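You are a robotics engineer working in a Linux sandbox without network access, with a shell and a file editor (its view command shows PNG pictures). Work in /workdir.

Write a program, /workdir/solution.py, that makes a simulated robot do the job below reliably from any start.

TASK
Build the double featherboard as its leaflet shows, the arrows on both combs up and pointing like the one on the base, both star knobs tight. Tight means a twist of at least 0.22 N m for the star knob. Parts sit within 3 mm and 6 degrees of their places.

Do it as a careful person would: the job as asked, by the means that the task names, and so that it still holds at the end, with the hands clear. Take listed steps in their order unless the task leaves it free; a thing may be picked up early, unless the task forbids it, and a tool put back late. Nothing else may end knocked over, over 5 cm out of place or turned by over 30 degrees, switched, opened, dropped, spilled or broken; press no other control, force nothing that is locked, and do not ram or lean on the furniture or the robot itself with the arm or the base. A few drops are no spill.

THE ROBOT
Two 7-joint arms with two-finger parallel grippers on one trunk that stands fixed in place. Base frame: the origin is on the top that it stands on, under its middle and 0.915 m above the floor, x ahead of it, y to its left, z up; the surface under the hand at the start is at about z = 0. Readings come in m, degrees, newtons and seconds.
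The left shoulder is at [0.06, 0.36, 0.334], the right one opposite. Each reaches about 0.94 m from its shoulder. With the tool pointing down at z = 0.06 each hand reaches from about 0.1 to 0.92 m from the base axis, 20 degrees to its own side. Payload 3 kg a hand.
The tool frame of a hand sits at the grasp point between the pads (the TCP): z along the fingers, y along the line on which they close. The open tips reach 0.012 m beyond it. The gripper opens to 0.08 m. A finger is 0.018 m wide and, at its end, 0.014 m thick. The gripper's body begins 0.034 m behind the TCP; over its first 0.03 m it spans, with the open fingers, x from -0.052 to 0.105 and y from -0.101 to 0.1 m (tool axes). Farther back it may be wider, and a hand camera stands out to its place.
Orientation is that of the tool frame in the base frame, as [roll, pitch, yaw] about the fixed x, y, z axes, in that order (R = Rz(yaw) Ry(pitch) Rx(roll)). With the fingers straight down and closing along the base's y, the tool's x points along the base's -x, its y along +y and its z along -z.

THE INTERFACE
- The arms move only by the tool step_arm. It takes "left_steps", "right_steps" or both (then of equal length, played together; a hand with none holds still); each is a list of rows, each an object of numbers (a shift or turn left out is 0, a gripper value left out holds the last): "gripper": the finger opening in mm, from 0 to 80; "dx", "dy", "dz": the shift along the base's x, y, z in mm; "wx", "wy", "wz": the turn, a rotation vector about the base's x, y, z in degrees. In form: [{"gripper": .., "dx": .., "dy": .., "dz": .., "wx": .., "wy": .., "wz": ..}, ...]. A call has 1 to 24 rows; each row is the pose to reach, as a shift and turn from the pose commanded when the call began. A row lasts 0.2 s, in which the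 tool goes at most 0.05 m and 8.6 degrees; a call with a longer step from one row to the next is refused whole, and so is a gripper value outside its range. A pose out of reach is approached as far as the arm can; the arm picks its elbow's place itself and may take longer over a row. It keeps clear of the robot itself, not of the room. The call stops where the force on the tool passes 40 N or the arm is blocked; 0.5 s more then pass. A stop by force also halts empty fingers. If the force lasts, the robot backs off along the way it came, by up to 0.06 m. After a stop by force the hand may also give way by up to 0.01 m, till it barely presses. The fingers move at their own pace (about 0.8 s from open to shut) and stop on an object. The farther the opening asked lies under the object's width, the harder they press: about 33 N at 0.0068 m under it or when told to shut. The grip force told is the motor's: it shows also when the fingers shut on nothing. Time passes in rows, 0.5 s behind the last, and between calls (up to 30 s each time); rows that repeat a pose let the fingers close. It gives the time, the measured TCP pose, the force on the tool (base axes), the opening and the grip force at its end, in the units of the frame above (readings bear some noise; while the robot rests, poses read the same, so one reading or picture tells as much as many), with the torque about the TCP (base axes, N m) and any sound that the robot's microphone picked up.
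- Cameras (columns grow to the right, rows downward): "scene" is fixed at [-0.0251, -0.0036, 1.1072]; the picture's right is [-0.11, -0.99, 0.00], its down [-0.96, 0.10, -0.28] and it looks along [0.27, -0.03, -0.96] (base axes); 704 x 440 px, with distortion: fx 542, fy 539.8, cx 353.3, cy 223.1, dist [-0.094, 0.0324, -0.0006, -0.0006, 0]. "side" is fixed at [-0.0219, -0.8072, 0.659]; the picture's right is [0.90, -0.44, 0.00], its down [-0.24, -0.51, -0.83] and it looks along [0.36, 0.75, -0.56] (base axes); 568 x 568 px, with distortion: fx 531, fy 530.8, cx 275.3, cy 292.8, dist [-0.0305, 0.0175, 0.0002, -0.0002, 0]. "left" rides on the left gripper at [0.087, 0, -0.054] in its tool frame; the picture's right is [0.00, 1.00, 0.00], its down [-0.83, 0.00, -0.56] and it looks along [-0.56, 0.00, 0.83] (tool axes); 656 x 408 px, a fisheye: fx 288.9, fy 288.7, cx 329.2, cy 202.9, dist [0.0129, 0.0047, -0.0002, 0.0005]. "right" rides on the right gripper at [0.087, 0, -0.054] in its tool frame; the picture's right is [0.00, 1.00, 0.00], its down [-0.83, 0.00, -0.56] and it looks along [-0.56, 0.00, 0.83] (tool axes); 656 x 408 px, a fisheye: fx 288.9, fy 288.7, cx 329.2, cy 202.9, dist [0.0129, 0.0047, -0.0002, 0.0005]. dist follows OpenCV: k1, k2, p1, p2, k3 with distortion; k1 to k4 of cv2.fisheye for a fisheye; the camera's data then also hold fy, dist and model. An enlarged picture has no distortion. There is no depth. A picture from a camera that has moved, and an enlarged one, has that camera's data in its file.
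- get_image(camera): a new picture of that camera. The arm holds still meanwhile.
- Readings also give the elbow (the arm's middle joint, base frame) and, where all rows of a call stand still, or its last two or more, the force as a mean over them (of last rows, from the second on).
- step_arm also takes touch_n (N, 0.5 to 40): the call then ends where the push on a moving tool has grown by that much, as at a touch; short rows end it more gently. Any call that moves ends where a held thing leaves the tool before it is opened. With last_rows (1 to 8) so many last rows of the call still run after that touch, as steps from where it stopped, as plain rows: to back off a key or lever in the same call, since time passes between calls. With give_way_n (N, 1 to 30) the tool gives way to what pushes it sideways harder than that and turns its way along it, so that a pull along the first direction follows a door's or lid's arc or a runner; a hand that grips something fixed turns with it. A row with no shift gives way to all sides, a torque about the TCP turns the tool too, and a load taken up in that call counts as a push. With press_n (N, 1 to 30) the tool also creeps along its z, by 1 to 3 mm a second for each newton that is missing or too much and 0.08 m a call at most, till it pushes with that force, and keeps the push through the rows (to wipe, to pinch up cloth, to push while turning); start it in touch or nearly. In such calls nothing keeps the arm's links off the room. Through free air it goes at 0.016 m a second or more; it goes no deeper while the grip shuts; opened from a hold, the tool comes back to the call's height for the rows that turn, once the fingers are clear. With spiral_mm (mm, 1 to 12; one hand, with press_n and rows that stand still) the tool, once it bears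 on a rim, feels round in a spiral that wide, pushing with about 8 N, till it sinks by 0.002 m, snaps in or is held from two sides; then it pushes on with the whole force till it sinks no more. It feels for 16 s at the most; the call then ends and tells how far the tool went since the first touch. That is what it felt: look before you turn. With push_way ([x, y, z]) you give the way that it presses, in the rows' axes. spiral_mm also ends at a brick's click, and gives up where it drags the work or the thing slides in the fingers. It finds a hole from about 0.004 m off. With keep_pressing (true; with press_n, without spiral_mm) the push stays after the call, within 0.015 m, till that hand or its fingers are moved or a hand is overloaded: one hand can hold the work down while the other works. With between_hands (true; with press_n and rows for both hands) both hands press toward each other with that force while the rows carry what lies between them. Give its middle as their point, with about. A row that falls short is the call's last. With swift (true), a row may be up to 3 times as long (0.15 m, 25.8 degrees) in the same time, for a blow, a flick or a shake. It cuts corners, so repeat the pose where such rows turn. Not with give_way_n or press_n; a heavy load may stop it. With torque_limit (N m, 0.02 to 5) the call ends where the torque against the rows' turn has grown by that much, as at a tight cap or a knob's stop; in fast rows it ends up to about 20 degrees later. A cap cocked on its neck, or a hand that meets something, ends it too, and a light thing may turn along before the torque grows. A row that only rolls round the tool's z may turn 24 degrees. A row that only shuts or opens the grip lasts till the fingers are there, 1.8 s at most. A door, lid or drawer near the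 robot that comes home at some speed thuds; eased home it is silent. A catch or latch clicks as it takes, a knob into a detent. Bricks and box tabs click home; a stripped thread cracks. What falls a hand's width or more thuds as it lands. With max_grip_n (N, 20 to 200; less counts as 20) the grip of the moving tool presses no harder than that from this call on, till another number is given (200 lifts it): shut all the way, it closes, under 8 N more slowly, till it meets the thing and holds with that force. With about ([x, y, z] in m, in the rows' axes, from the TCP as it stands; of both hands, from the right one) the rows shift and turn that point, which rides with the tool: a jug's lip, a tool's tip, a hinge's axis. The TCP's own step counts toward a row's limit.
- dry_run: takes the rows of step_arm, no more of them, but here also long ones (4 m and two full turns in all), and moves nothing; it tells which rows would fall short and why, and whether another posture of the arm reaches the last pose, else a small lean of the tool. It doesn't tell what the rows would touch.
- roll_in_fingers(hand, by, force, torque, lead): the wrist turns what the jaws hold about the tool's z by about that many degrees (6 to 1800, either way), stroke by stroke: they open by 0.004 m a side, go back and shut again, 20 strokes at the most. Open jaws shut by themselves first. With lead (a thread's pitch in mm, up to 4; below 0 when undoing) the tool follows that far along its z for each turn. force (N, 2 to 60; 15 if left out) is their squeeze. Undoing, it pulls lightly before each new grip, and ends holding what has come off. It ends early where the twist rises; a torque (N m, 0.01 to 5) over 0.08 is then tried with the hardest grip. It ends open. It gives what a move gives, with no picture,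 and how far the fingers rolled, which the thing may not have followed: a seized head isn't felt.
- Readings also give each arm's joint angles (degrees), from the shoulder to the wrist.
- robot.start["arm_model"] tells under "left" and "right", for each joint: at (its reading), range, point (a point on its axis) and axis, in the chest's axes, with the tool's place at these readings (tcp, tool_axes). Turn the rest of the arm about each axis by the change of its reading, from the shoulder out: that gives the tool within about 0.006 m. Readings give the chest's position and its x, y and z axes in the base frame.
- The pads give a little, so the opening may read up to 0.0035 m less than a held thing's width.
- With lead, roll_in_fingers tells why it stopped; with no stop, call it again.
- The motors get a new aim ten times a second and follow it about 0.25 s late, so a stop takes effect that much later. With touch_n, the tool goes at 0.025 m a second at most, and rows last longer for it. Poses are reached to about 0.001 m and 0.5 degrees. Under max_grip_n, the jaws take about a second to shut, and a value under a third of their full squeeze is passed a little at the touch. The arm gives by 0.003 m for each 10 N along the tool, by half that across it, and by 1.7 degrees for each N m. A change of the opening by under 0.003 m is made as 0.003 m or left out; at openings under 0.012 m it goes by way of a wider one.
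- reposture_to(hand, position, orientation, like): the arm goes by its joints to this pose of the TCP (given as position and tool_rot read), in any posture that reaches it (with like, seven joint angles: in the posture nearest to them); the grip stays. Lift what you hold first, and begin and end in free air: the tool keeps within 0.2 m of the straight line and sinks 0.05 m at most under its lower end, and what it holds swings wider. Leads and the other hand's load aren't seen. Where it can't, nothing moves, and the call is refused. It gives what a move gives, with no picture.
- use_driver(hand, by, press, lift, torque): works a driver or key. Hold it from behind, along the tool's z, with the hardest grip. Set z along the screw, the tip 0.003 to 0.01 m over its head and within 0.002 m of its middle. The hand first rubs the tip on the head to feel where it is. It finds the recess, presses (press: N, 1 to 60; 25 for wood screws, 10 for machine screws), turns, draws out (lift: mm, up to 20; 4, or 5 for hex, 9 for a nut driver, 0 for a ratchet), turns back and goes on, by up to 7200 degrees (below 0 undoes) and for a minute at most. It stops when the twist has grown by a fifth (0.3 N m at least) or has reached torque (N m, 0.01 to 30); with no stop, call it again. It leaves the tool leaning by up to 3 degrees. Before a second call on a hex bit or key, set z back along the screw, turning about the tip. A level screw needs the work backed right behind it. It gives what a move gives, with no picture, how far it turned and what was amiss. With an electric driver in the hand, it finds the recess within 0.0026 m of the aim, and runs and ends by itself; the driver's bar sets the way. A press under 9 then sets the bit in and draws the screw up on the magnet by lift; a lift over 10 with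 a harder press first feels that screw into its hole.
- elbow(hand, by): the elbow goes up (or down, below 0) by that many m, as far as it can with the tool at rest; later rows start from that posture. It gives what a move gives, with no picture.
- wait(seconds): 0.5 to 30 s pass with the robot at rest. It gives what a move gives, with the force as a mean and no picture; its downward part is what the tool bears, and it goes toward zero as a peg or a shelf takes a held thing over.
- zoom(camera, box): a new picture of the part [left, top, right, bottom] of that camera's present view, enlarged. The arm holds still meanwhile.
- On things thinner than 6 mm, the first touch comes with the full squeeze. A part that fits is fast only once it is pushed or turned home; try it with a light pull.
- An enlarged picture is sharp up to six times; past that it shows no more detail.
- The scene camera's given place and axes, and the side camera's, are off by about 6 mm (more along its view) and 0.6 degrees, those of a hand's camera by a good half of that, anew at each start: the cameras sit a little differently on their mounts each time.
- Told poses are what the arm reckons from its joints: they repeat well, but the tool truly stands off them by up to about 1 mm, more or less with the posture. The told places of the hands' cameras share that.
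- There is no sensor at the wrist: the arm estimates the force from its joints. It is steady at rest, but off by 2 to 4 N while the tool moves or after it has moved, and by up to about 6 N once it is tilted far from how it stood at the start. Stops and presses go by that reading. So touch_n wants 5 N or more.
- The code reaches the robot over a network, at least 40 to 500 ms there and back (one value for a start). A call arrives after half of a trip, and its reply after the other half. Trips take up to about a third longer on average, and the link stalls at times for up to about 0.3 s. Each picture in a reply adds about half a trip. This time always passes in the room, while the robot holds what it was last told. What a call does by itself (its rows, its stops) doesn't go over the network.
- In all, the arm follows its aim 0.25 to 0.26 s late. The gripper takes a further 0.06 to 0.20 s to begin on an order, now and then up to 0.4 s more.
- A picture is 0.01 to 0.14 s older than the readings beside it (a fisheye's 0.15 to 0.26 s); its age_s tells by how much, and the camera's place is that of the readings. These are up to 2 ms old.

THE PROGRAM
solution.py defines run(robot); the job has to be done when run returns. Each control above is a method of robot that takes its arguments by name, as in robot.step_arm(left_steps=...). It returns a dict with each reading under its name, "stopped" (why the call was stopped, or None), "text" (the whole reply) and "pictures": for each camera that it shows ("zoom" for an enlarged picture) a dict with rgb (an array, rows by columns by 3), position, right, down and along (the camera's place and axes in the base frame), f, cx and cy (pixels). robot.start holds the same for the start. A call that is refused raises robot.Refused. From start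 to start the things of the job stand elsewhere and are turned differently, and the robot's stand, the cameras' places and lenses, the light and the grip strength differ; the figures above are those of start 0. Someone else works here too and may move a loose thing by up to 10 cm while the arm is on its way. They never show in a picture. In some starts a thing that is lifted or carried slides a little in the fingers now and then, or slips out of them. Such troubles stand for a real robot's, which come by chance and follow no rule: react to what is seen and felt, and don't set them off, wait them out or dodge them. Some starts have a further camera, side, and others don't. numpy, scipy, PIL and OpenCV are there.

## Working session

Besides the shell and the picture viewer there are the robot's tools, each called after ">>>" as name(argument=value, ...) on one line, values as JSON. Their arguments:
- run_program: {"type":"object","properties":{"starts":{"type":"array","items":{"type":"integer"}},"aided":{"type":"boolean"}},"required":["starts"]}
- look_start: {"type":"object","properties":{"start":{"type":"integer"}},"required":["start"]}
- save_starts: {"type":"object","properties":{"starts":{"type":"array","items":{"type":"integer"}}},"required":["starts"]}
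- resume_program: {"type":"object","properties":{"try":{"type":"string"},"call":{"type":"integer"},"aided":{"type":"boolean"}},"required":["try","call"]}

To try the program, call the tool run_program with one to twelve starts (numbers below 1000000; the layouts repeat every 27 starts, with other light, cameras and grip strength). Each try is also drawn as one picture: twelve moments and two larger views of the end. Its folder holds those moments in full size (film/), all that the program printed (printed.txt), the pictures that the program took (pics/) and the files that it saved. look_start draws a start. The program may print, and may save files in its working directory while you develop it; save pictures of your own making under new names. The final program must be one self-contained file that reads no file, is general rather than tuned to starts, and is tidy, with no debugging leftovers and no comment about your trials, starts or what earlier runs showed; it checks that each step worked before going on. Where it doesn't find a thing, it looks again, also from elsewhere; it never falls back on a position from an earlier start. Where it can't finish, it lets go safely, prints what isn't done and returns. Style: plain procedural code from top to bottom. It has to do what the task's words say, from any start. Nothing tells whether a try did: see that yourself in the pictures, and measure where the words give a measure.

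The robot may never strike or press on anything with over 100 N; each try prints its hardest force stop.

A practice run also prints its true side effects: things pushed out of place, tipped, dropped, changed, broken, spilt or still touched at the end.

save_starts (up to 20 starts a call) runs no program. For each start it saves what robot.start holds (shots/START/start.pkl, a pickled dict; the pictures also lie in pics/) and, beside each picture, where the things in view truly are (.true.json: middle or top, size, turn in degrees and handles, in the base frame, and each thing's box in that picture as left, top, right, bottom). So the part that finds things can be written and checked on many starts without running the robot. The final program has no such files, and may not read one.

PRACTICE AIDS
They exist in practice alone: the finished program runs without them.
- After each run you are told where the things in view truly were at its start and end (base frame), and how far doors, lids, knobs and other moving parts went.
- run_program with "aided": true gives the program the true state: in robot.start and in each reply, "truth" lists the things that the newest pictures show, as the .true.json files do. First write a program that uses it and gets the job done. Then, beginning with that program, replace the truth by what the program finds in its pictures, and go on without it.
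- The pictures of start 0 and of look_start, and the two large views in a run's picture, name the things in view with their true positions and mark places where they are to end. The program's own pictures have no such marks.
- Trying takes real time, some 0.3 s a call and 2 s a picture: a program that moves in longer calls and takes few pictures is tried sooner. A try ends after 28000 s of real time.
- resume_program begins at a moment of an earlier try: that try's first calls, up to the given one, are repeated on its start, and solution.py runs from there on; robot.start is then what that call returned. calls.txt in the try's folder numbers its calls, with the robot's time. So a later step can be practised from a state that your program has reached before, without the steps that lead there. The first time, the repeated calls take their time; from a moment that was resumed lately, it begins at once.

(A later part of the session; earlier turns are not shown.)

View /workdir/viz/scenes0.png

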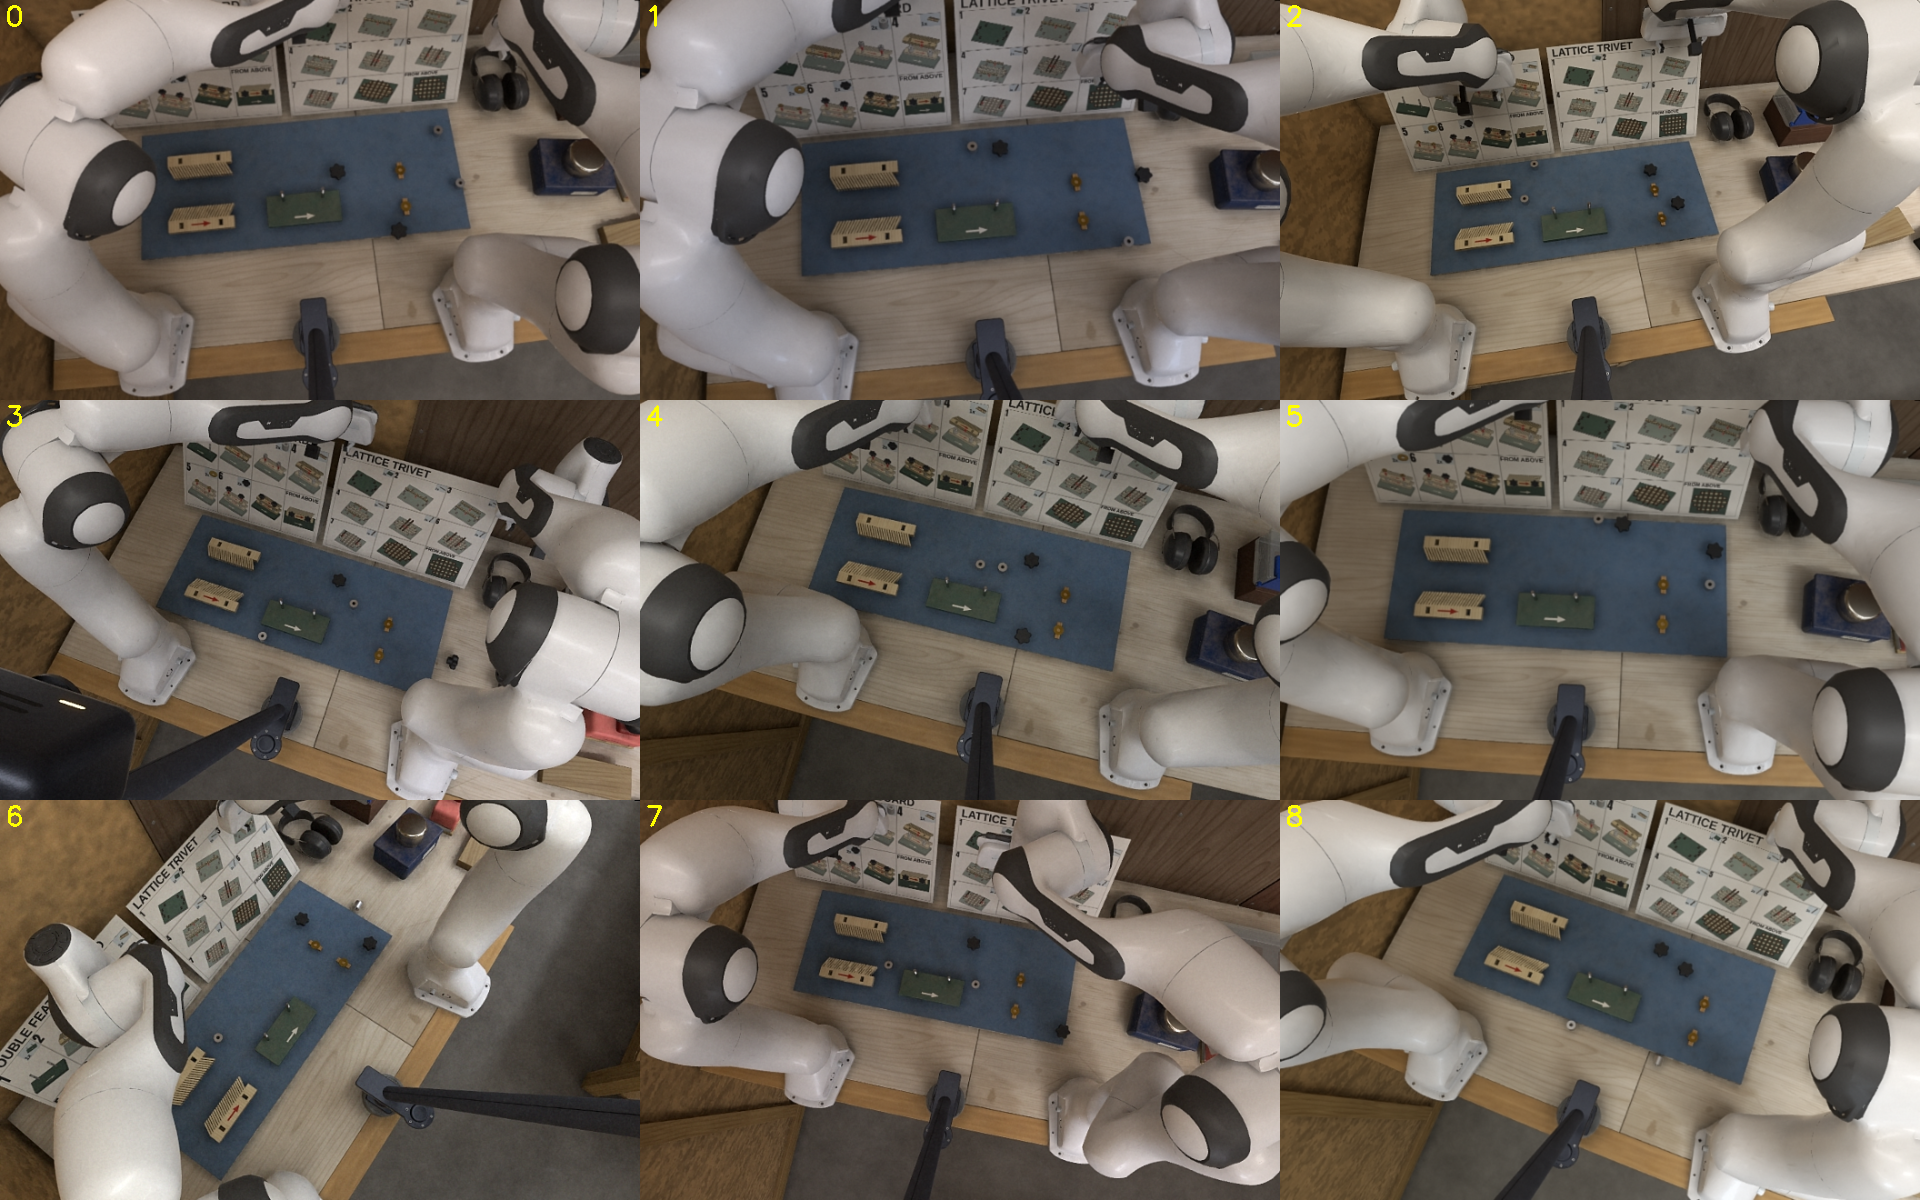

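View /workdir/viz/scenes1.png

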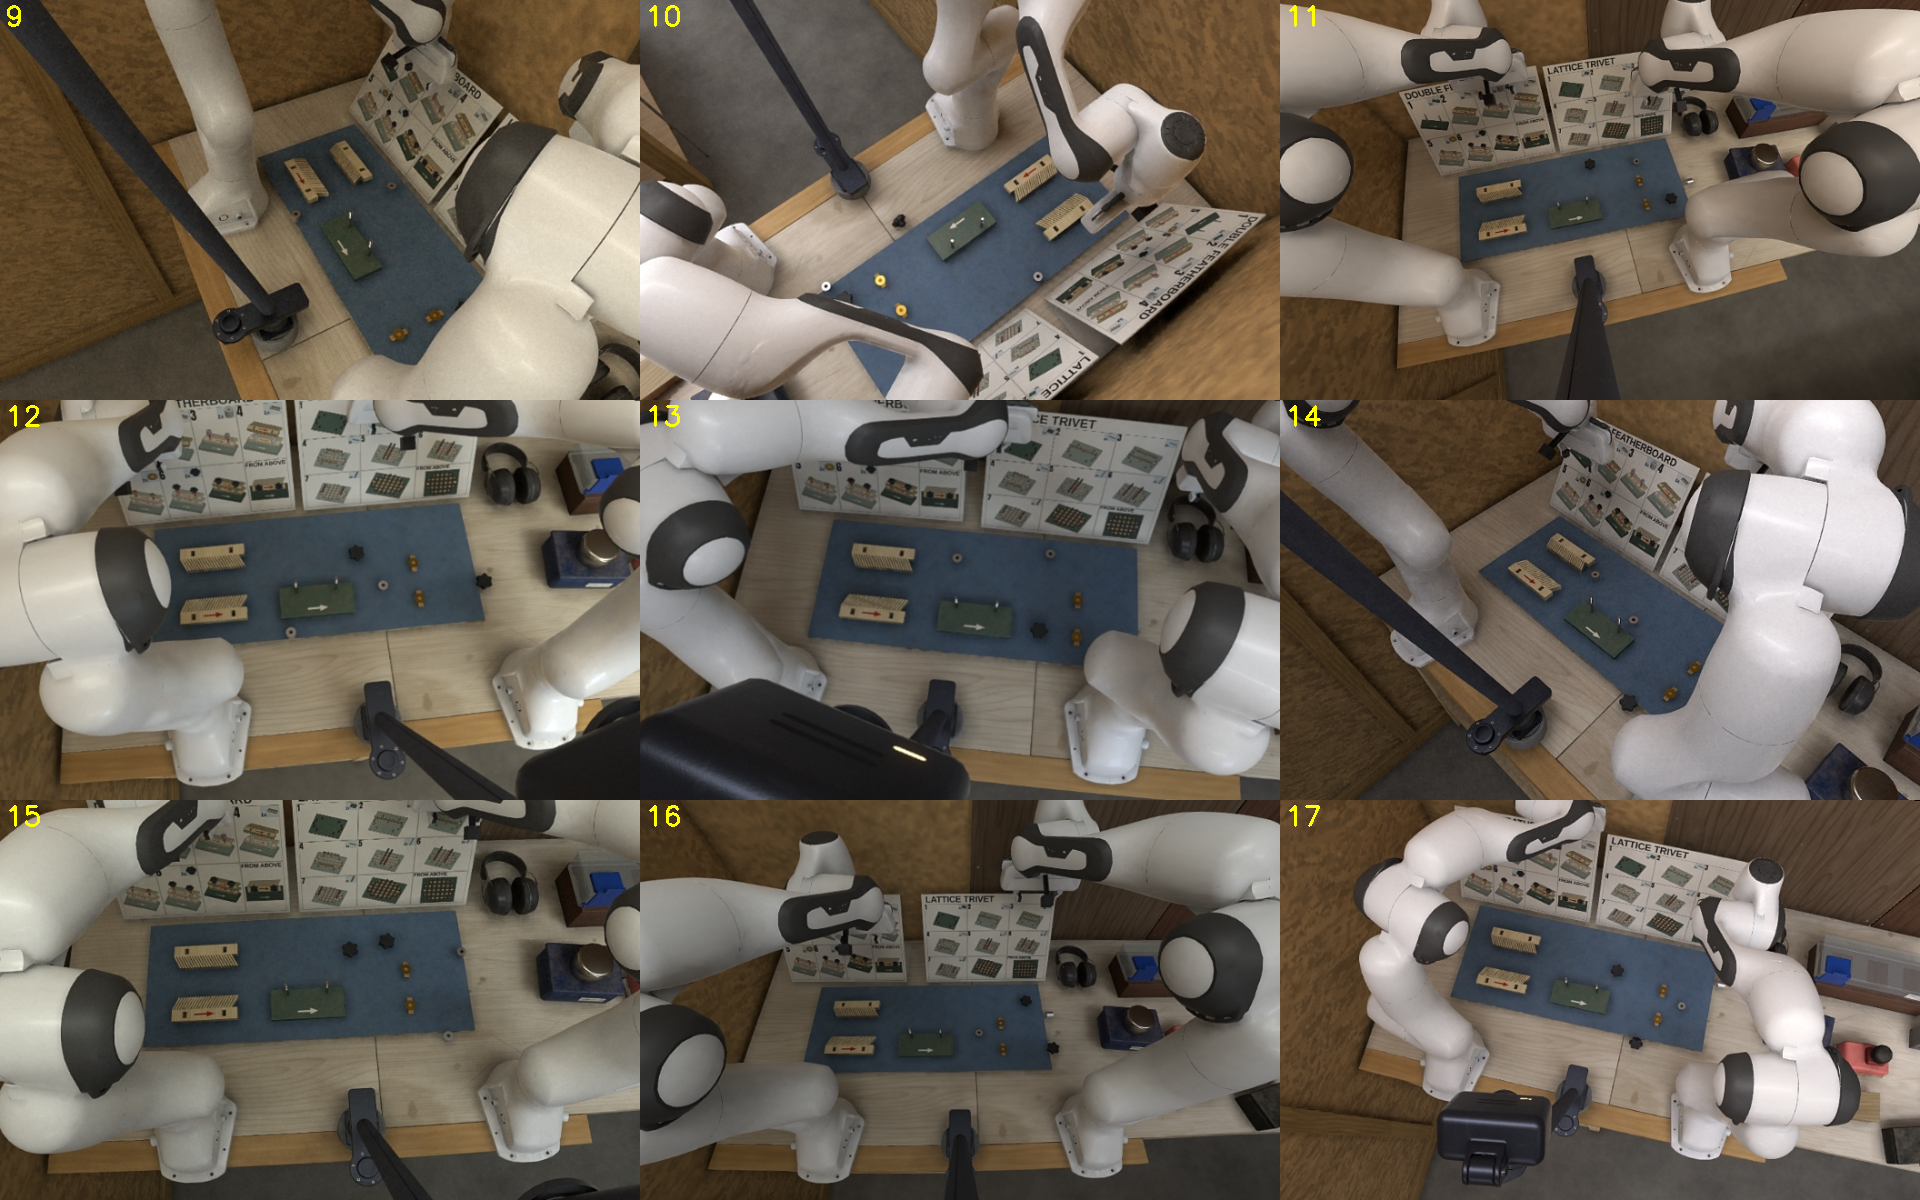

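View /workdir/viz/scenes2.png

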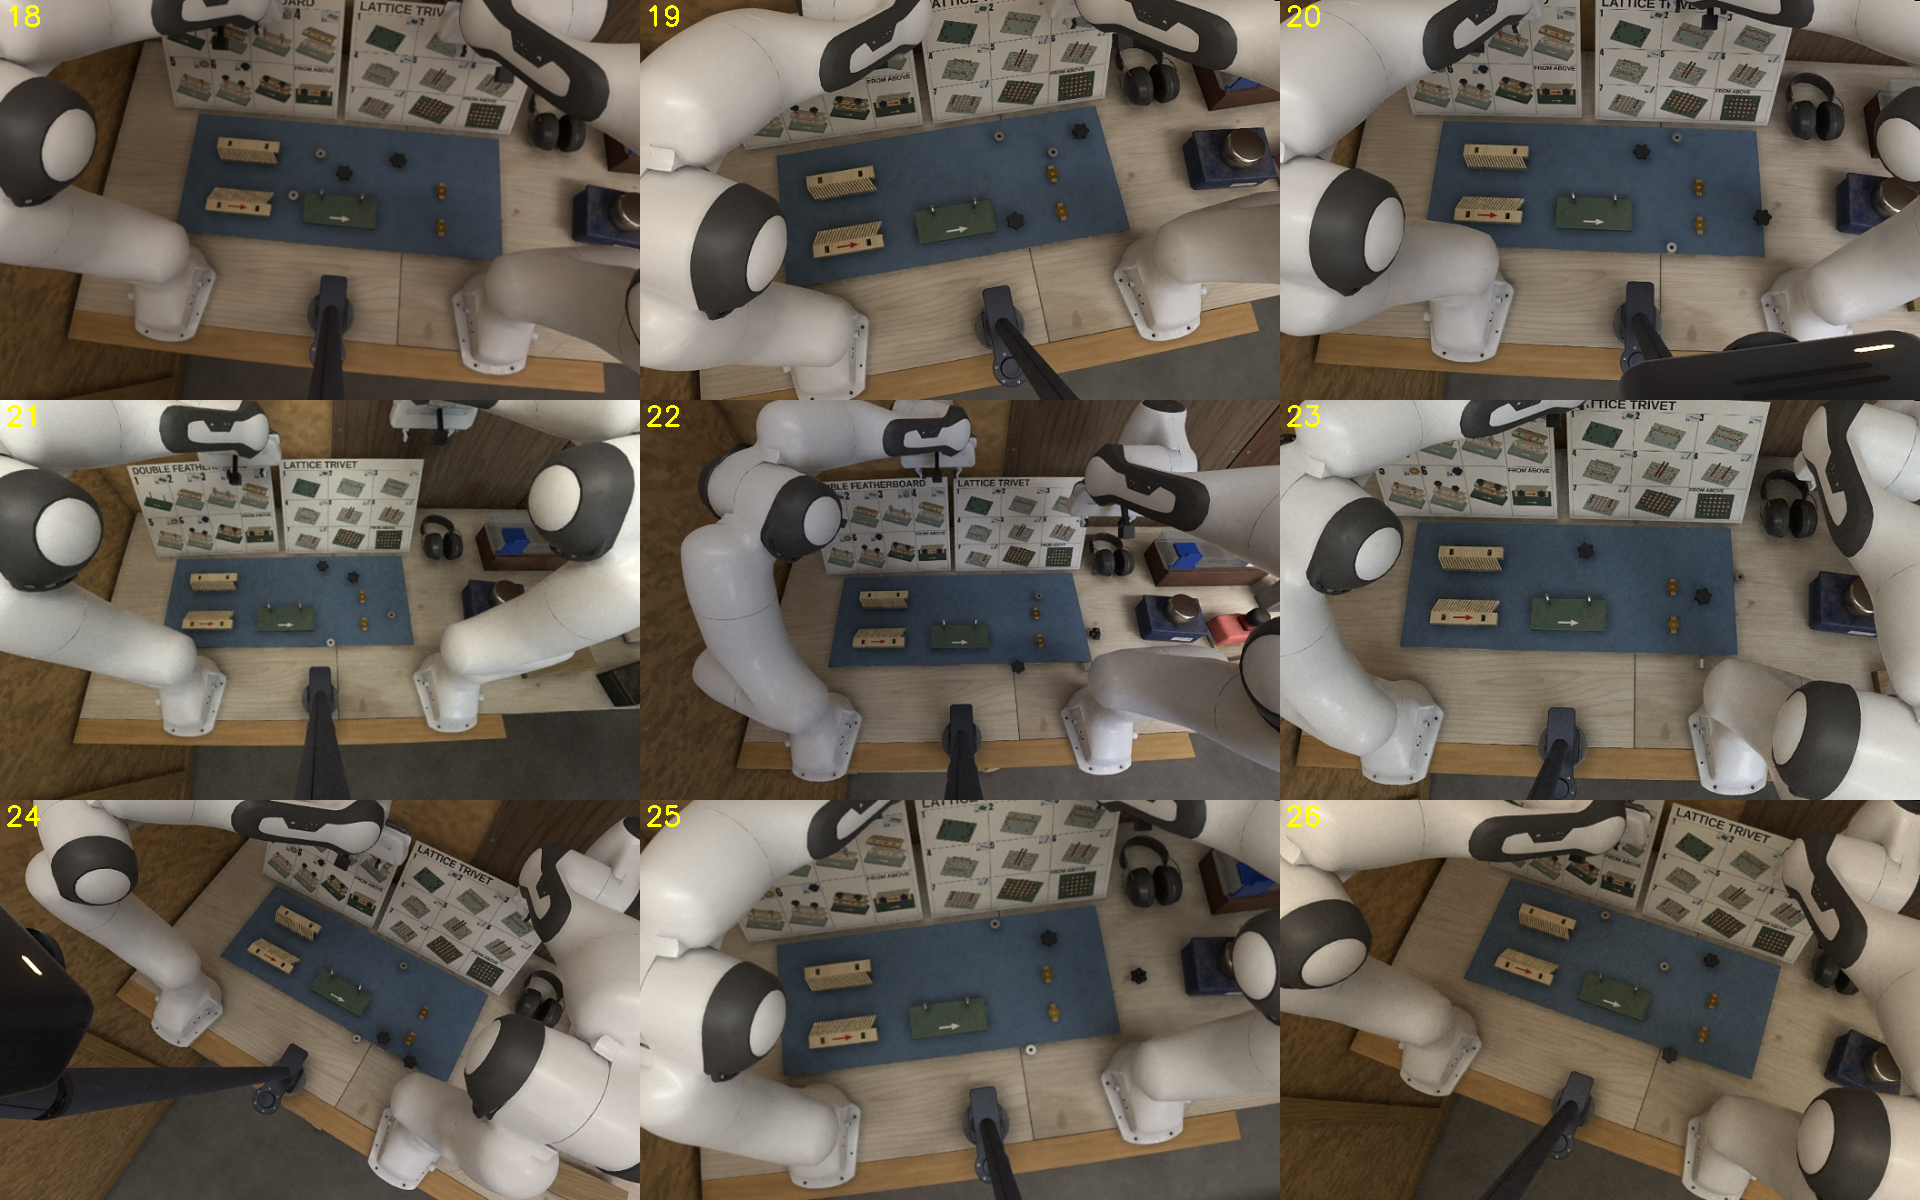

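```bash
cd /workdir; cat > solution.py <<'E'
import numpy as np, cv2, pickle, os
from scipy.spatial.transform import Rotation as Rot
S={}
def pose(h):
    r=S['r']
    return np.array(r[h+'_position']), Rot.from_euler('xyz',r[h+'_tool_rot'],degrees=True)
def move(robot,h,p=None,R=None,g=None,**kw):
    while True:
        p0,R0=pose(h)
        d=(np.array(p)-p0) if p is not None else np.zeros(3)
        w=(R*R0.inv()).as_rotvec(degrees=True) if R is not None else np.zeros(3)
        n=int(max(1,np.ceil(np.linalg.norm(d)/0.04),np.ceil(np.linalg.norm(w)/8)))
        rows=[]
        for i in range(1,min(n,24)+1):
            a=d*i/n*1000;b=w*i/n
            row=dict(dx=a[0],dy=a[1],dz=a[2],wx=b[0],wy=b[1],wz=b[2])
            if g is not None: row['gripper']=g
            rows.append(row)
        S['r']=robot.step_arm(**{h+'_steps':rows},**kw)
        print(h,S['r']['stopped'],S['r'][h+'_position'],S['r'][h+'_tool_rot'],S['r'][h+'_joint angles'],list(S['r']['pictures']))
        if n<=24 or S['r']['stopped']: return S['r']
def down(yaw=0,pitch=0):
    return Rot.from_euler('z',yaw,degrees=True)*Rot.from_euler('y',pitch,degrees=True)*Rot.from_euler('xyz',[180,0,180],degrees=True)
def run(robot):
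    print(os.getcwd(), os.listdir('.'))
    S['r']=robot.start
    r=move(robot,'left',[0.45,0.24,0.33],down(0,-20))
    print(r['text'])
    r=robot.get_image(camera='left'); print(r['text'],r.keys())
    r=robot.zoom(camera='left',box=[130,20,530,300]); print(r['text'],{k:v for k,v in r['pictures']['zoom'].items() if k!='rgb'})
    move(robot,'left',[0.40,0.50,0.33],down())
    move(robot,'right',[0.35,-0.5,0.33],down())
    robot.get_image(camera='scene')
    robot.zoom(camera='scene',box=[80,0,200,75])
    robot.zoom(camera='scene',box=[200,0,320,75])
    robot.zoom(camera='scene',box=[80,65,200,140])
    robot.zoom(camera='scene',box=[200,65,320,140])
    robot.zoom(camera='scene',box=[160,160,300,270])
    robot.zoom(camera='scene',box=[280,170,400,260])
    robot.zoom(camera='scene',box=[410,170,530,270])
    move(robot,'left',[0.34,0.234,0.12],down())
    robot.get_image(camera='left')
    robot.zoom(camera='left',box=[130,20,530,300])
    move(robot,'left',[0.34,0.234,0.17],down())
    move(robot,'left',[0.34,0.0,0.17],down())
    robot.get_image(camera='left')
    robot.zoom(camera='left',box=[180,0,480,200])
    move(robot,'left',[0.30,0.3,0.25],down())
    move(robot,'right',[0.27,-0.235,0.2],down())
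    move(robot,'right',[0.27,-0.235,0.08],down())
    robot.get_image(camera='right')
    robot.zoom(camera='right',box=[230,50,430,250])
E
```

```text
(no output)
```

>>> run_program(starts=[0], aided=true)

```text
start 0: the program ran to its end; ended at 30 s after 25 calls; force stops 0; side effects: pressed on wallx- with the arm or base; picture: runs/003_start0/film.png
truly, at the start (base frame, m): maple featherboard comb middle [0.285, 0.234, 0.027], turned -90.0 degrees; aluminium spacer middle [0.45, -0.34, 0.022], turned -113.0 degrees; brass washer middle [0.27, -0.235, 0.021], turned 180.0 degrees; maple featherboard comb middle [0.415, 0.234, 0.027], turned -90.0 degrees; aluminium spacer middle [0.311, -0.369, 0.022], turned -108.0 degrees; brass washer middle [0.36, -0.235, 0.021], turned 180.0 degrees; star knob middle [0.211, -0.208, 0.024], turned -163.0 degrees; star knob middle [0.367, -0.086, 0.024], turned 94.0 degrees; trivet leaflet middle [0.631, -0.2, 0.133], turned -90.0 degrees; fixings box latch middle [0.464, -0.691, 0.141], turned to 0.0 degrees (shut 0.0, open 100.0); ear defenders middle [0.58, -0.516, 0.041], turned -90.0 degrees; featherboard leaflet middle [0.638, 0.24, 0.133], turned -91.0 degrees; steel bench weight middle [0.32, -0.641, 0.101], turned -90.0 degrees; dowel box lid middle [0.32, -0.641, 0.068], turned -96.0 degrees; blue kit board middle [0.36, 0.0, 0.01], turned -90.0 degrees; featherboard base middle [0.287, 0.0, 0.051], turned -90.0 degrees
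truly, at the end (base frame, m): maple featherboard comb middle [0.285, 0.234, 0.027], turned -90.0 degrees; aluminium spacer middle [0.45, -0.34, 0.022], turned -113.0 degrees; brass washer middle [0.27, -0.235, 0.021], turned 180.0 degrees; maple featherboard comb middle [0.415, 0.234, 0.027], turned -90.0 degrees; aluminium spacer middle [0.311, -0.369, 0.022], turned -108.0 degrees; brass washer middle [0.36, -0.235, 0.021], turned 180.0 degrees; star knob middle [0.211, -0.208, 0.024], turned -163.0 degrees; star knob middle [0.367, -0.086, 0.024], turned 94.0 degrees; featherboard base middle [0.287, 0.0, 0.051], turned -90.0 degrees; steel bench weight middle [0.32, -0.641, 0.101], turned -90.0 degrees; blue kit board middle [0.36, 0.0, 0.01], turned -90.0 degrees; dowel box lid middle [0.32, -0.641, 0.068], turned -96.0 degrees; featherboard leaflet middle [0.638, 0.24, 0.133], turned -91.0 degrees; ear defenders middle [0.58, -0.516, 0.041], turned -90.0 degrees; trivet leaflet middle [0.631, -0.2, 0.133], turned -90.0 degrees; dowel box middle [0.32, -0.641, 0.03], turned -96.0 degrees
truly, parts that move: fixings box latch turns from 0 (shut) to 100 (open) degrees: 0 at the start, 0 to 0 on the way, 0 at the end
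/workdir/runs/003_start0 ['.link', 'solution.py', 'printed.txt', 'pics']
left None [0.4499, 0.2403, 0.3299] [-179.9, 20.1, 179.7] [21.5, -33.9, -3.2, 157.6, -12.9, 37.7, 27.2] []
time_s: 2.4
left_position: [0.4499, 0.2403, 0.3299]
left_tool_rot: [-179.9, 20.1, 179.7]
left_force: [0.4, 0.3, 0.4]
left_torque: [0.1, 0.08, -0.03]
left_opening: 0.0799
left_grasp_force: 0.0
left_joint angles: [21.5, -33.9, -3.2, 157.6, -12.9, 37.7, 27.2]
left_elbow: [-0.038, 0.404, 0.642]
right_position: [0.4434, -0.4316, 0.363]
right_tool_rot: [-180.0, 0.0, 180.0]
right_force: [-0.8, 0.2, -0.4]
right_torque: [-0.01, -0.03, 0.02]
right_opening: 0.0799
right_grasp_force: 0.1
right_joint angles: [-9.8, -29.3, -0.7, 143.1, -0.4, 66.2, -10.3]
right_elbow: [-0.0209, -0.3468, 0.6501]
left joints allow a turn about the tool's z of: [270.0, -140.0]
chest position: [0.0, -0.0, 0.334]
chest axes: [[1.0, 0.0001, 0.0], [-0.0001, 1.0, 0.0], [0.0, 0.0, 1.0]]
taken dict_keys(['stopped', 'text', 'taken', 'truth', 'pictures'])
1.16 times; it has an f, cx and cy of its own {'position': array([0.3498, 0.24  , 0.3496]), 'right': array([0.0045, 1.    , 0.0024]), 'down': array([ 0.5862, -0.0046,  0.8101]), 'along': array([ 0.8101, -0.0024, -0.5863]), 'f': 335.2, 'cx': 326.0, 'cy': 408.1, 'age_s': 0.193}
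left None [0.3993, 0.4994, 0.3294] [179.9, 0.1, -179.7] [10.2, -37.1, -29.8, 149.8, -19.5, 64.8, -5.5] []
right None [0.3498, -0.4997, 0.3301] [179.9, 0.1, -179.9] [-16.1, -42.4, -9.0, 156.8, -6.5, 65.3, -20.1] []
left None [0.3399, 0.234, 0.1199] [179.8, -0.2, -179.9] [32.1, -12.7, -9.8, 172.6, -6.6, 20.2, 28.8] []
left None [0.3404, 0.2341, 0.1699] [-180.0, 0.2, 179.9] [31.0, -25.0, -8.8, 172.1, -7.0, 32.6, 28.8] []
left None [0.3392, -0.0004, 0.1696] [179.8, 0.0, -180.0] [44.3, 0.5, 8.0, 145.5, -0.4, 34.1, 52.5] []
left stopped in row 8 (left hand): the arm was blocked (forearm on something outside); the commanded pose is now the measured one [0.306, 0.2618, 0.2334] [179.5, -0.9, -179.9] [36.2, -48.4, -17.9, 174.0, -16.3, 55.1, 33.9] []
right stopped in row 6 (left hand): the arm was blocked (forearm on something outside); the commanded pose is now the measured one [0.3015, -0.3402, 0.2522] [-179.5, 0.0, 179.9] [-30.4, -68.7, 40.6, 173.8, 38.8, 73.3, -26.0] []
right None [0.2972, -0.3226, 0.2224] [-179.4, 0.0, -180.0] [-43.9, -90.4, 62.8, 173.7, 62.5, 92.9, -38.2] []
```

View /workdir/runs/003_start0/film.png

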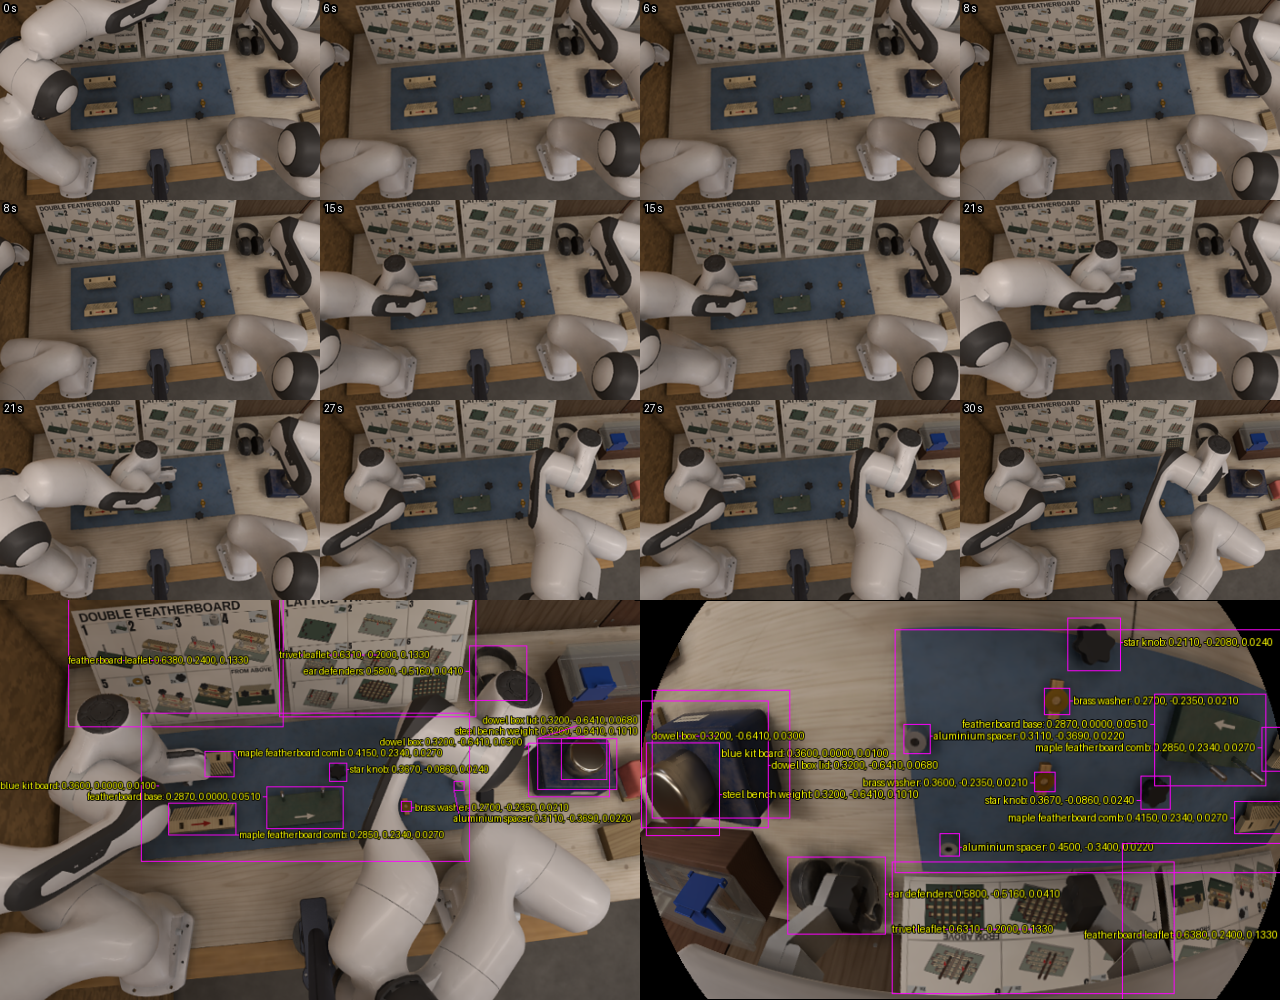

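```bash
cd /workdir; ls -la runs/003_start0 runs/003_start0/*/; cat runs/003_start0/calls.txt | cut -c1-200
```

```text
runs/003_start0:
total 1448
drwxr-xr-x 4 agent agent    4096 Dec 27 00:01 .
drwxr-xr-x 3 agent agent    4096 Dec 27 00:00 ..
-rw-r--r-- 1 agent agent     418 Jan  1  1970 calls.txt
drwxr-xr-x 2 agent agent    4096 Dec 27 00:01 film
-rw-r--r-- 1 agent agent 1451359 Jan  1  1970 film.png
drwxr-xr-x 2 agent agent    4096 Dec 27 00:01 pics
-rw-r--r-- 1 agent agent    2367 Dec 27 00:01 printed.txt
-rw-r--r-- 1 agent agent    2536 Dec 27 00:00 solution.py

runs/003_start0/film/:
total 3268
drwxr-xr-x 2 agent agent   4096 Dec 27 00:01 .
drwxr-xr-x 4 agent agent   4096 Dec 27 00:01 ..
-rw-r--r-- 1 agent agent 277947 Jan  1  1970 00_0s.png
-rw-r--r-- 1 agent agent 266299 Jan  1  1970 01_6s.png
-rw-r--r-- 1 agent agent 266299 Jan  1  1970 02_6s.png
-rw-r--r-- 1 agent agent 283137 Jan  1  1970 03_8s.png
-rw-r--r-- 1 agent agent 283137 Jan  1  1970 04_8s.png
-rw-r--r-- 1 agent agent 269528 Jan  1  1970 05_15s.png
-rw-r--r-- 1 agent agent 269528 Jan  1  1970 06_15s.png
-rw-r--r-- 1 agent agent 273701 Jan  1  1970 07_21s.png
-rw-r--r-- 1 agent agent 273701 Jan  1  1970 08_21s.png
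-rw-r--r-- 1 agent agent 275017 Jan  1  1970 09_27s.png
-rw-r--r-- 1 agent agent 275017 Jan  1  1970 10_27s.png
-rw-r--r-- 1 agent agent 294919 Jan  1  1970 11_30s.png

runs/003_start0/pics/:
total 8196
drwxr-xr-x 2 agent agent   4096 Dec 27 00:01 .
drwxr-xr-x 4 agent agent   4096 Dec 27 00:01 ..
-rw-r--r-- 1 agent agent    270 Jan  1  1970 000_left.json
-rw-r--r-- 1 agent agent 390028 Jan  1  1970 000_left.png
-rw-r--r-- 1 agent agent    269 Jan  1  1970 000_right.json
-rw-r--r-- 1 agent agent 331617 Jan  1  1970 000_right.png
-rw-r--r-- 1 agent agent    279 Jan  1  1970 000_scene.json
-rw-r--r-- 1 agent agent 399046 Jan  1  1970 000_scene.png
-rw-r--r-- 1 agent agent    278 Jan  1  1970 000_side.json
-rw-r--r-- 1 agent agent 513582 Jan  1  1970 000_side.png
-rw-r--r-- 1 agent agent    271 Jan  1  1970 002_left.json
-rw-r--r-- 1 agent agent 380957 Jan  1  1970 002_left.png
-rw-r--r-- 1 agent agent    194 Jan  1  1970 003_zoom.json
-rw-r--r-- 1 agent agent 609224 Jan  1  1970 003_zoom.png
-rw-r--r-- 1 agent agent    279 Jan  1  1970 007_scene.json
-rw-r--r-- 1 agent agent 403196 Jan  1  1970 007_scene.png
-rw-r--r-- 1 agent agent    203 Jan  1  1970 008_zoom.json
-rw-r--r-- 1 agent agent 398209 Jan  1  1970 008_zoom.png
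-rw-r--r-- 1 agent agent    202 Jan  1  1970 009_zoom.json
-rw-r--r-- 1 agent agent 408630 Jan  1  1970 009_zoom.png
-rw-r--r-- 1 agent agent    202 Jan  1  1970 010_zoom.json
-rw-r--r-- 1 agent agent 388212 Jan  1  1970 010_zoom.png
-rw-r--r-- 1 agent agent    201 Jan  1  1970 011_zoom.json
-rw-r--r-- 1 agent agent 393902 Jan  1  1970 011_zoom.png
-rw-r--r-- 1 agent agent    201 Jan  1  1970 012_zoom.json
-rw-r--r-- 1 agent agent 370255 Jan  1  1970 012_zoom.png
-rw-r--r-- 1 agent agent    201 Jan  1  1970 013_zoom.json
-rw-r--r-- 1 agent agent 330608 Jan  1  1970 013_zoom.png
-rw-r--r-- 1 agent agent    202 Jan  1  1970 014_zoom.json
-rw-r--r-- 1 agent agent 339099 Jan  1  1970 014_zoom.png
-rw-r--r-- 1 agent agent    267 Jan  1  1970 017_left.json
-rw-r--r-- 1 agent agent 380045 Jan  1  1970 017_left.png
-rw-r--r-- 1 agent agent    194 Jan  1  1970 018_zoom.json
-rw-r--r-- 1 agent agent 584608 Jan  1  1970 018_zoom.png
-rw-r--r-- 1 agent agent    272 Jan  1  1970 021_left.json
-rw-r--r-- 1 agent agent 373420 Jan  1  1970 021_left.png
-rw-r--r-- 1 agent agent    194 Jan  1  1970 022_zoom.json
-rw-r--r-- 1 agent agent 552124 Jan  1  1970 022_zoom.png
-rw-r--r-- 1 agent agent    271 Jan  1  1970 028_right.json
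-rw-r--r-- 1 agent agent 317910 Jan  1  1970 028_right.png
-rw-r--r-- 1 agent agent    194 Jan  1  1970 029_zoom.json
-rw-r--r-- 1 agent agent 401328 Jan  1  1970 029_zoom.png
1 2.4 s step_arm
2 2.9 s get_image
3 3.4 s zoom
4 5.9 s step_arm
5 7.7 s step_arm
6 8.1 s get_image
7 8.7 s zoom
8 9.3 s zoom
9 9.9 s zoom
10 10.5 s zoom
11 11.2 s zoom
12 11.8 s zoom
13 12.4 s zoom
14 15.2 s step_arm
15 15.6 s get_image
16 16.2 s zoom
17 17.7 s step_arm
18 19.8 s step_arm
19 20.2 s get_image
20 20.8 s zoom
21 24.3 s step_arm
22 26.8 s step_arm
23 28.2 s step_arm
24 28.6 s get_image
25 29.2 s zoom
```

```bash
cd /workdir; python3 - <<'E'
import cv2,numpy as np
d='runs/003_start0/pics/'
r=lambda n:cv2.imread(d+n+'.png')
print([r(n).shape for n in ['008_zoom','009_zoom','010_zoom','011_zoom','012_zoom','013_zoom','014_zoom','018_zoom','022_zoom','003_zoom']])
g=np.vstack([np.hstack([r('008_zoom'),r('009_zoom')]),np.hstack([r('010_zoom'),r('011_zoom')])])
cv2.imwrite('viz/a.png',g)
E
```

```text
[(442, 704, 3), (442, 704, 3), (442, 704, 3), (442, 704, 3), (442, 704, 3), (442, 704, 3), (442, 704, 3), (656, 656, 3), (656, 656, 3), (656, 656, 3)]
```

View /workdir/viz/a.png

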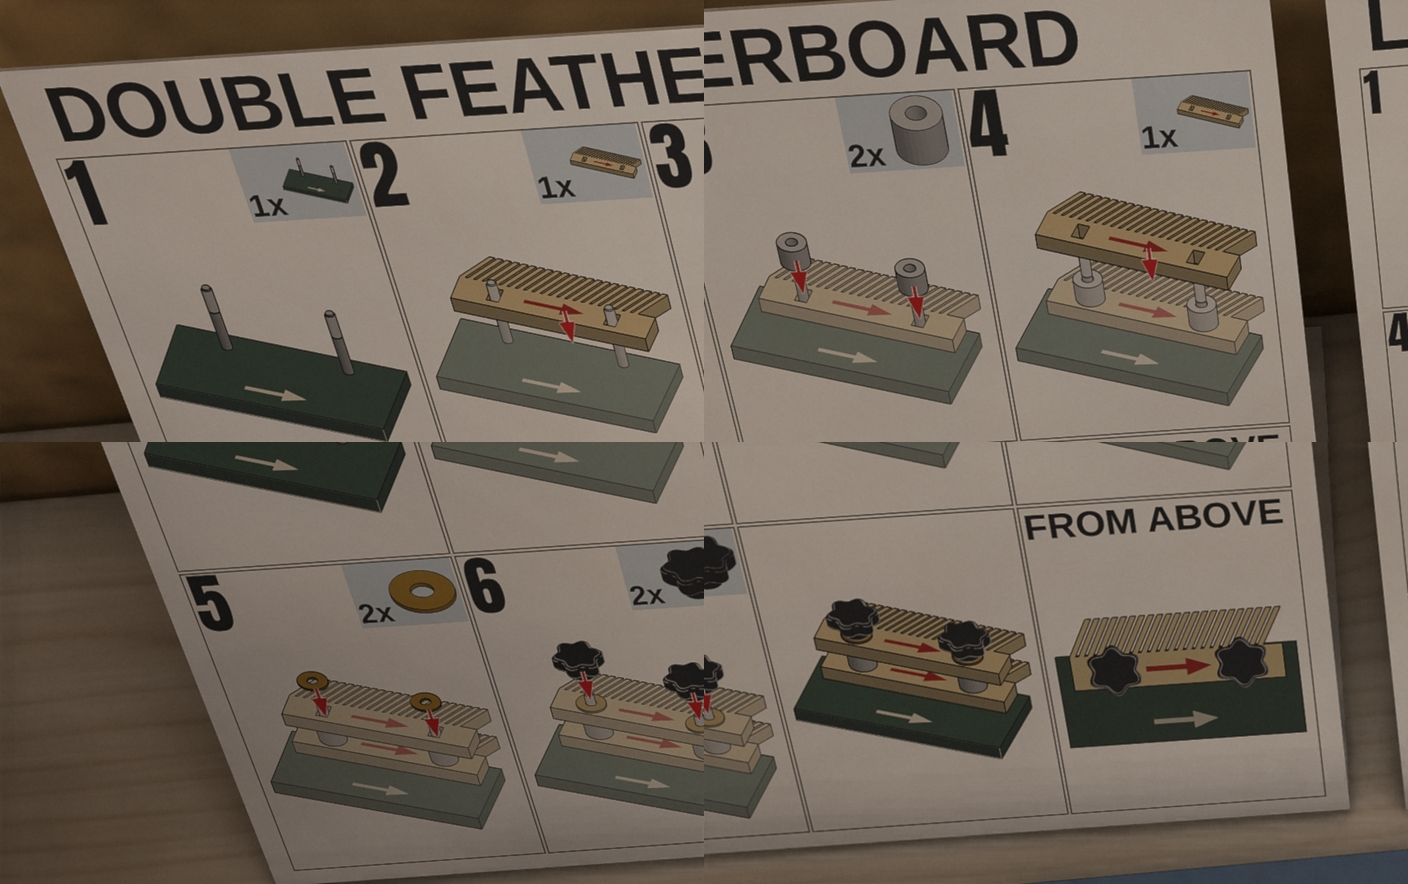

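View /workdir/runs/003_start0/pics/018_zoom.png

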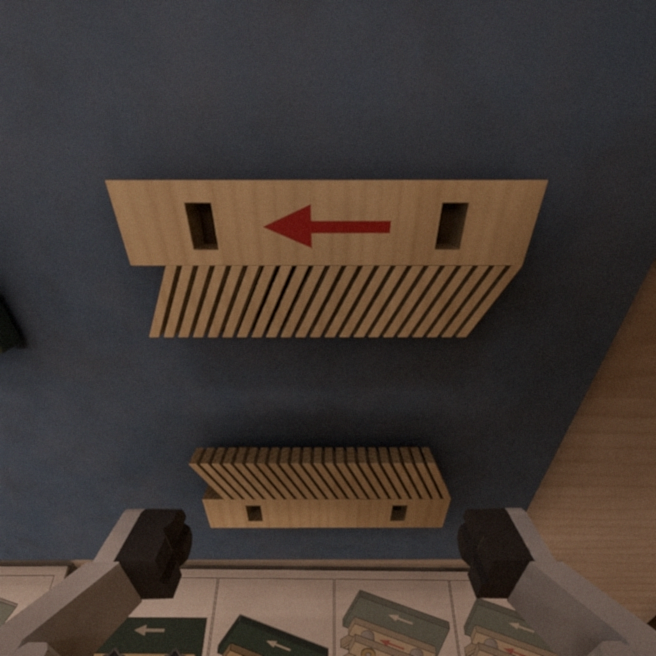

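View /workdir/runs/003_start0/pics/022_zoom.png

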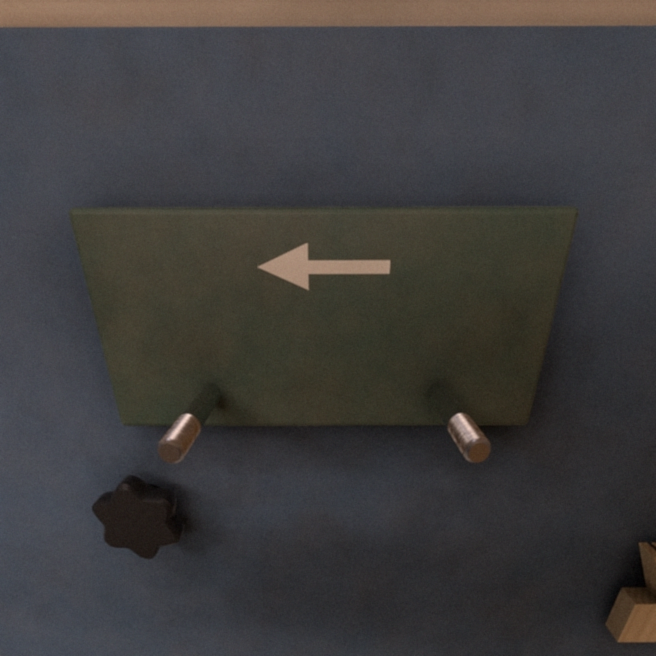

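```bash
cd /workdir; cat > lib.py <<'E'
import numpy as np, cv2, pickle, json, glob
from scipy.spatial.transform import Rotation as Rot
def load_start(i): return pickle.load(open(f'/workdir/shots/{i}/start.pkl','rb'))
def load_pic(path):
    path=path.replace('.png','')
    d=json.load(open(path+'.json'))
    d={k:(np.array(v) if isinstance(v,list) else v) for k,v in d.items()}
    d['rgb']=cv2.imread(path+'.png')[:,:,::-1].copy()
    return d
def truth(i):
    th={}
    for f in glob.glob(f'/workdir/shots/{i}/pics/*.true.json'):
        for t in json.load(open(f))['things']: th[(t['name'],tuple(t['centre']))]=t
    return [th[k] for k in sorted(th)]
def camR(p):
    M=np.array([p['right'],p['down'],p['along']],float).T
    u,s,vt=np.linalg.svd(M); return u@vt
def project(p,X):
    c=(np.asarray(X,float)-p['position'])@camR(p)
    x,y,z=c[...,0],c[...,1],c[...,2]
    fy=p.get('fy',p['f']); m=p.get('model')
    if m=='fisheye':
        r=np.hypot(x,y)+1e-12; t=np.arctan2(r,z); k=p['dist']
        td=t*(1+k[0]*t**2+k[1]*t**4+k[2]*t**6+k[3]*t**8); a,b=x*td/r,y*td/r
    else:
        a,b=x/z,y/z
        if m=='radial':
            k1,k2,p1,p2,k3=p['dist']; r2=a*a+b*b; s=1+k1*r2+k2*r2**2+k3*r2**3
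            a,b=a*s+2*p1*a*b+p2*(r2+2*a*a), b*s+p1*(r2+2*b*b)+2*p2*a*b
    return np.stack([p['f']*a+p['cx'],fy*b+p['cy']],-1)
def rays(p,uv):
    uv=np.asarray(uv,float).reshape(-1,1,2)
    K=np.array([[p['f'],0,p['cx']],[0,p.get('fy',p['f']),p['cy']],[0,0,1]]); m=p.get('model')
    if m=='fisheye': n=cv2.fisheye.undistortPoints(uv,K,np.array(p['dist'],float))
    else: n=cv2.undistortPoints(uv,K,np.array(p['dist'],float) if m else None)
    d=np.c_[n.reshape(-1,2),np.ones(len(n))]@camR(p).T
    return d/np.linalg.norm(d,axis=1)[:,None]
def onplane(p,uv,z):
    d=rays(p,uv); return p['position']+d*((z-p['position'][2])/d[:,2])[:,None]
def ortho(p,z,x0,x1,y0,y1,res):
    xs=np.arange(x1,x0,-res); ys=np.arange(y1,y0,-res)
    X=np.stack(np.broadcast_arrays(xs[:,None],ys[None,:],z),-1)
    uv=project(p,X).astype(np.float32)
    return cv2.remap(p['rgb'],uv[...,0],uv[...,1],cv2.INTER_CUBIC)
def fk(model,q):
    R=np.eye(3); t=np.zeros(3); pts=[]
    for P,a,q0,qi in zip(model['point'],model['axis'],model['at'],q):
        P=np.array(P); a=np.array(a)/np.linalg.norm(a)
        pts.append(R@P+t)
        Ri=Rot.from_rotvec(a*np.radians(qi-q0)).as_matrix()
        t=t+R@(P-Ri@P); R=R@Ri
    pts.append(R@np.array(model['tcp'])+t)
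    return np.array(pts)+[0,0,0.334], R@np.array(model['tool_axes']).T
E
python3 - <<'E'
from lib import *
np.set_printoptions(precision=4,suppress=True)
s=load_start(0); m=s['arm_model']
for h in m:
    P,R=fk(m[h],[0]*7); print(h,P,R)
print(fk(m['left'],[36.2, -48.4, -17.9, 174.0, -16.3, 55.1, 33.9]))
print(fk(m['left'],[10.2, -37.1, -29.8, 149.8, -19.5, 64.8, -5.5]))
p=load_pic('runs/003_start0/pics/007_scene')
o=ortho(p,0.0,-0.3,0.9,-1.0,0.9,0.0015)[:,:,::-1].copy()
o=np.clip(o*1.5,0,255).astype(np.uint8)
for x in np.arange(-0.3,0.9,0.1):
    v=int((0.9-x)/0.0015); cv2.line(o,(0,v),(15,v),(0,255,255)); cv2.putText(o,'%.1f'%x,(16,v+4),0,0.4,(0,255,255))
for y in np.arange(-1,0.9,0.1):
    u=int((0.9-y)/0.0015); cv2.line(o,(u,0),(u,15),(0,255,255)); cv2.putText(o,'%.1f'%y,(u-10,28),0,0.4,(0,255,255))
cv2.imwrite('viz/a.png',o)
E
```

```text
left [[ 0.06    0.36    0.334 ]
 [ 0.06    0.36    0.334 ]
 [ 0.0601  0.36    0.6501]
 [ 0.1425  0.36    0.65  ]
 [ 0.0601  0.36    1.034 ]
 [ 0.0601  0.36    1.034 ]
 [-0.028   0.36    1.141 ]
 [-0.028   0.3601  1.241 ]] [[ 1.      0.      0.0001]
 [-0.      1.      0.    ]
 [-0.0001 -0.      1.    ]]
right [[ 0.06   -0.36    0.334 ]
 [ 0.06   -0.36    0.334 ]
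 [ 0.06   -0.36    0.65  ]
 [ 0.1425 -0.36    0.65  ]
 [ 0.0601 -0.36    1.034 ]
 [ 0.0601 -0.36    1.034 ]
 [-0.028  -0.36    1.141 ]
 [-0.0279 -0.36    1.241 ]] [[ 1.      0.0002  0.    ]
 [-0.0002  1.      0.    ]
 [-0.     -0.      1.    ]]
(array([[ 0.06  ,  0.36  ,  0.334 ],
       [ 0.06  ,  0.36  ,  0.334 ],
       [-0.1307,  0.4996,  0.5439],
       [-0.0737,  0.4893,  0.6025],
       [ 0.236 ,  0.3091,  0.4416],
       [ 0.236 ,  0.3091,  0.4416],
       [ 0.3075,  0.2608,  0.3331],
       [ 0.3059,  0.2616,  0.2331]]), array([[-0.9999, -0.0011, -0.0155],
       [-0.0013,  1.    ,  0.0074],
       [ 0.0155,  0.0074, -0.9999]]))
(array([[ 0.06  ,  0.36  ,  0.334 ],
       [ 0.06  ,  0.36  ,  0.334 ],
       [-0.1276,  0.3938,  0.5861],
       [-0.0642,  0.424 ,  0.6292],
       [ 0.3116,  0.4899,  0.536 ],
       [ 0.3116,  0.4899,  0.536 ],
       [ 0.3992,  0.4989,  0.429 ],
       [ 0.3992,  0.4992,  0.329 ]]), array([[-1.    , -0.0047, -0.0006],
       [-0.0047,  1.    ,  0.0023],
       [ 0.0006,  0.0023, -1.    ]]))
```

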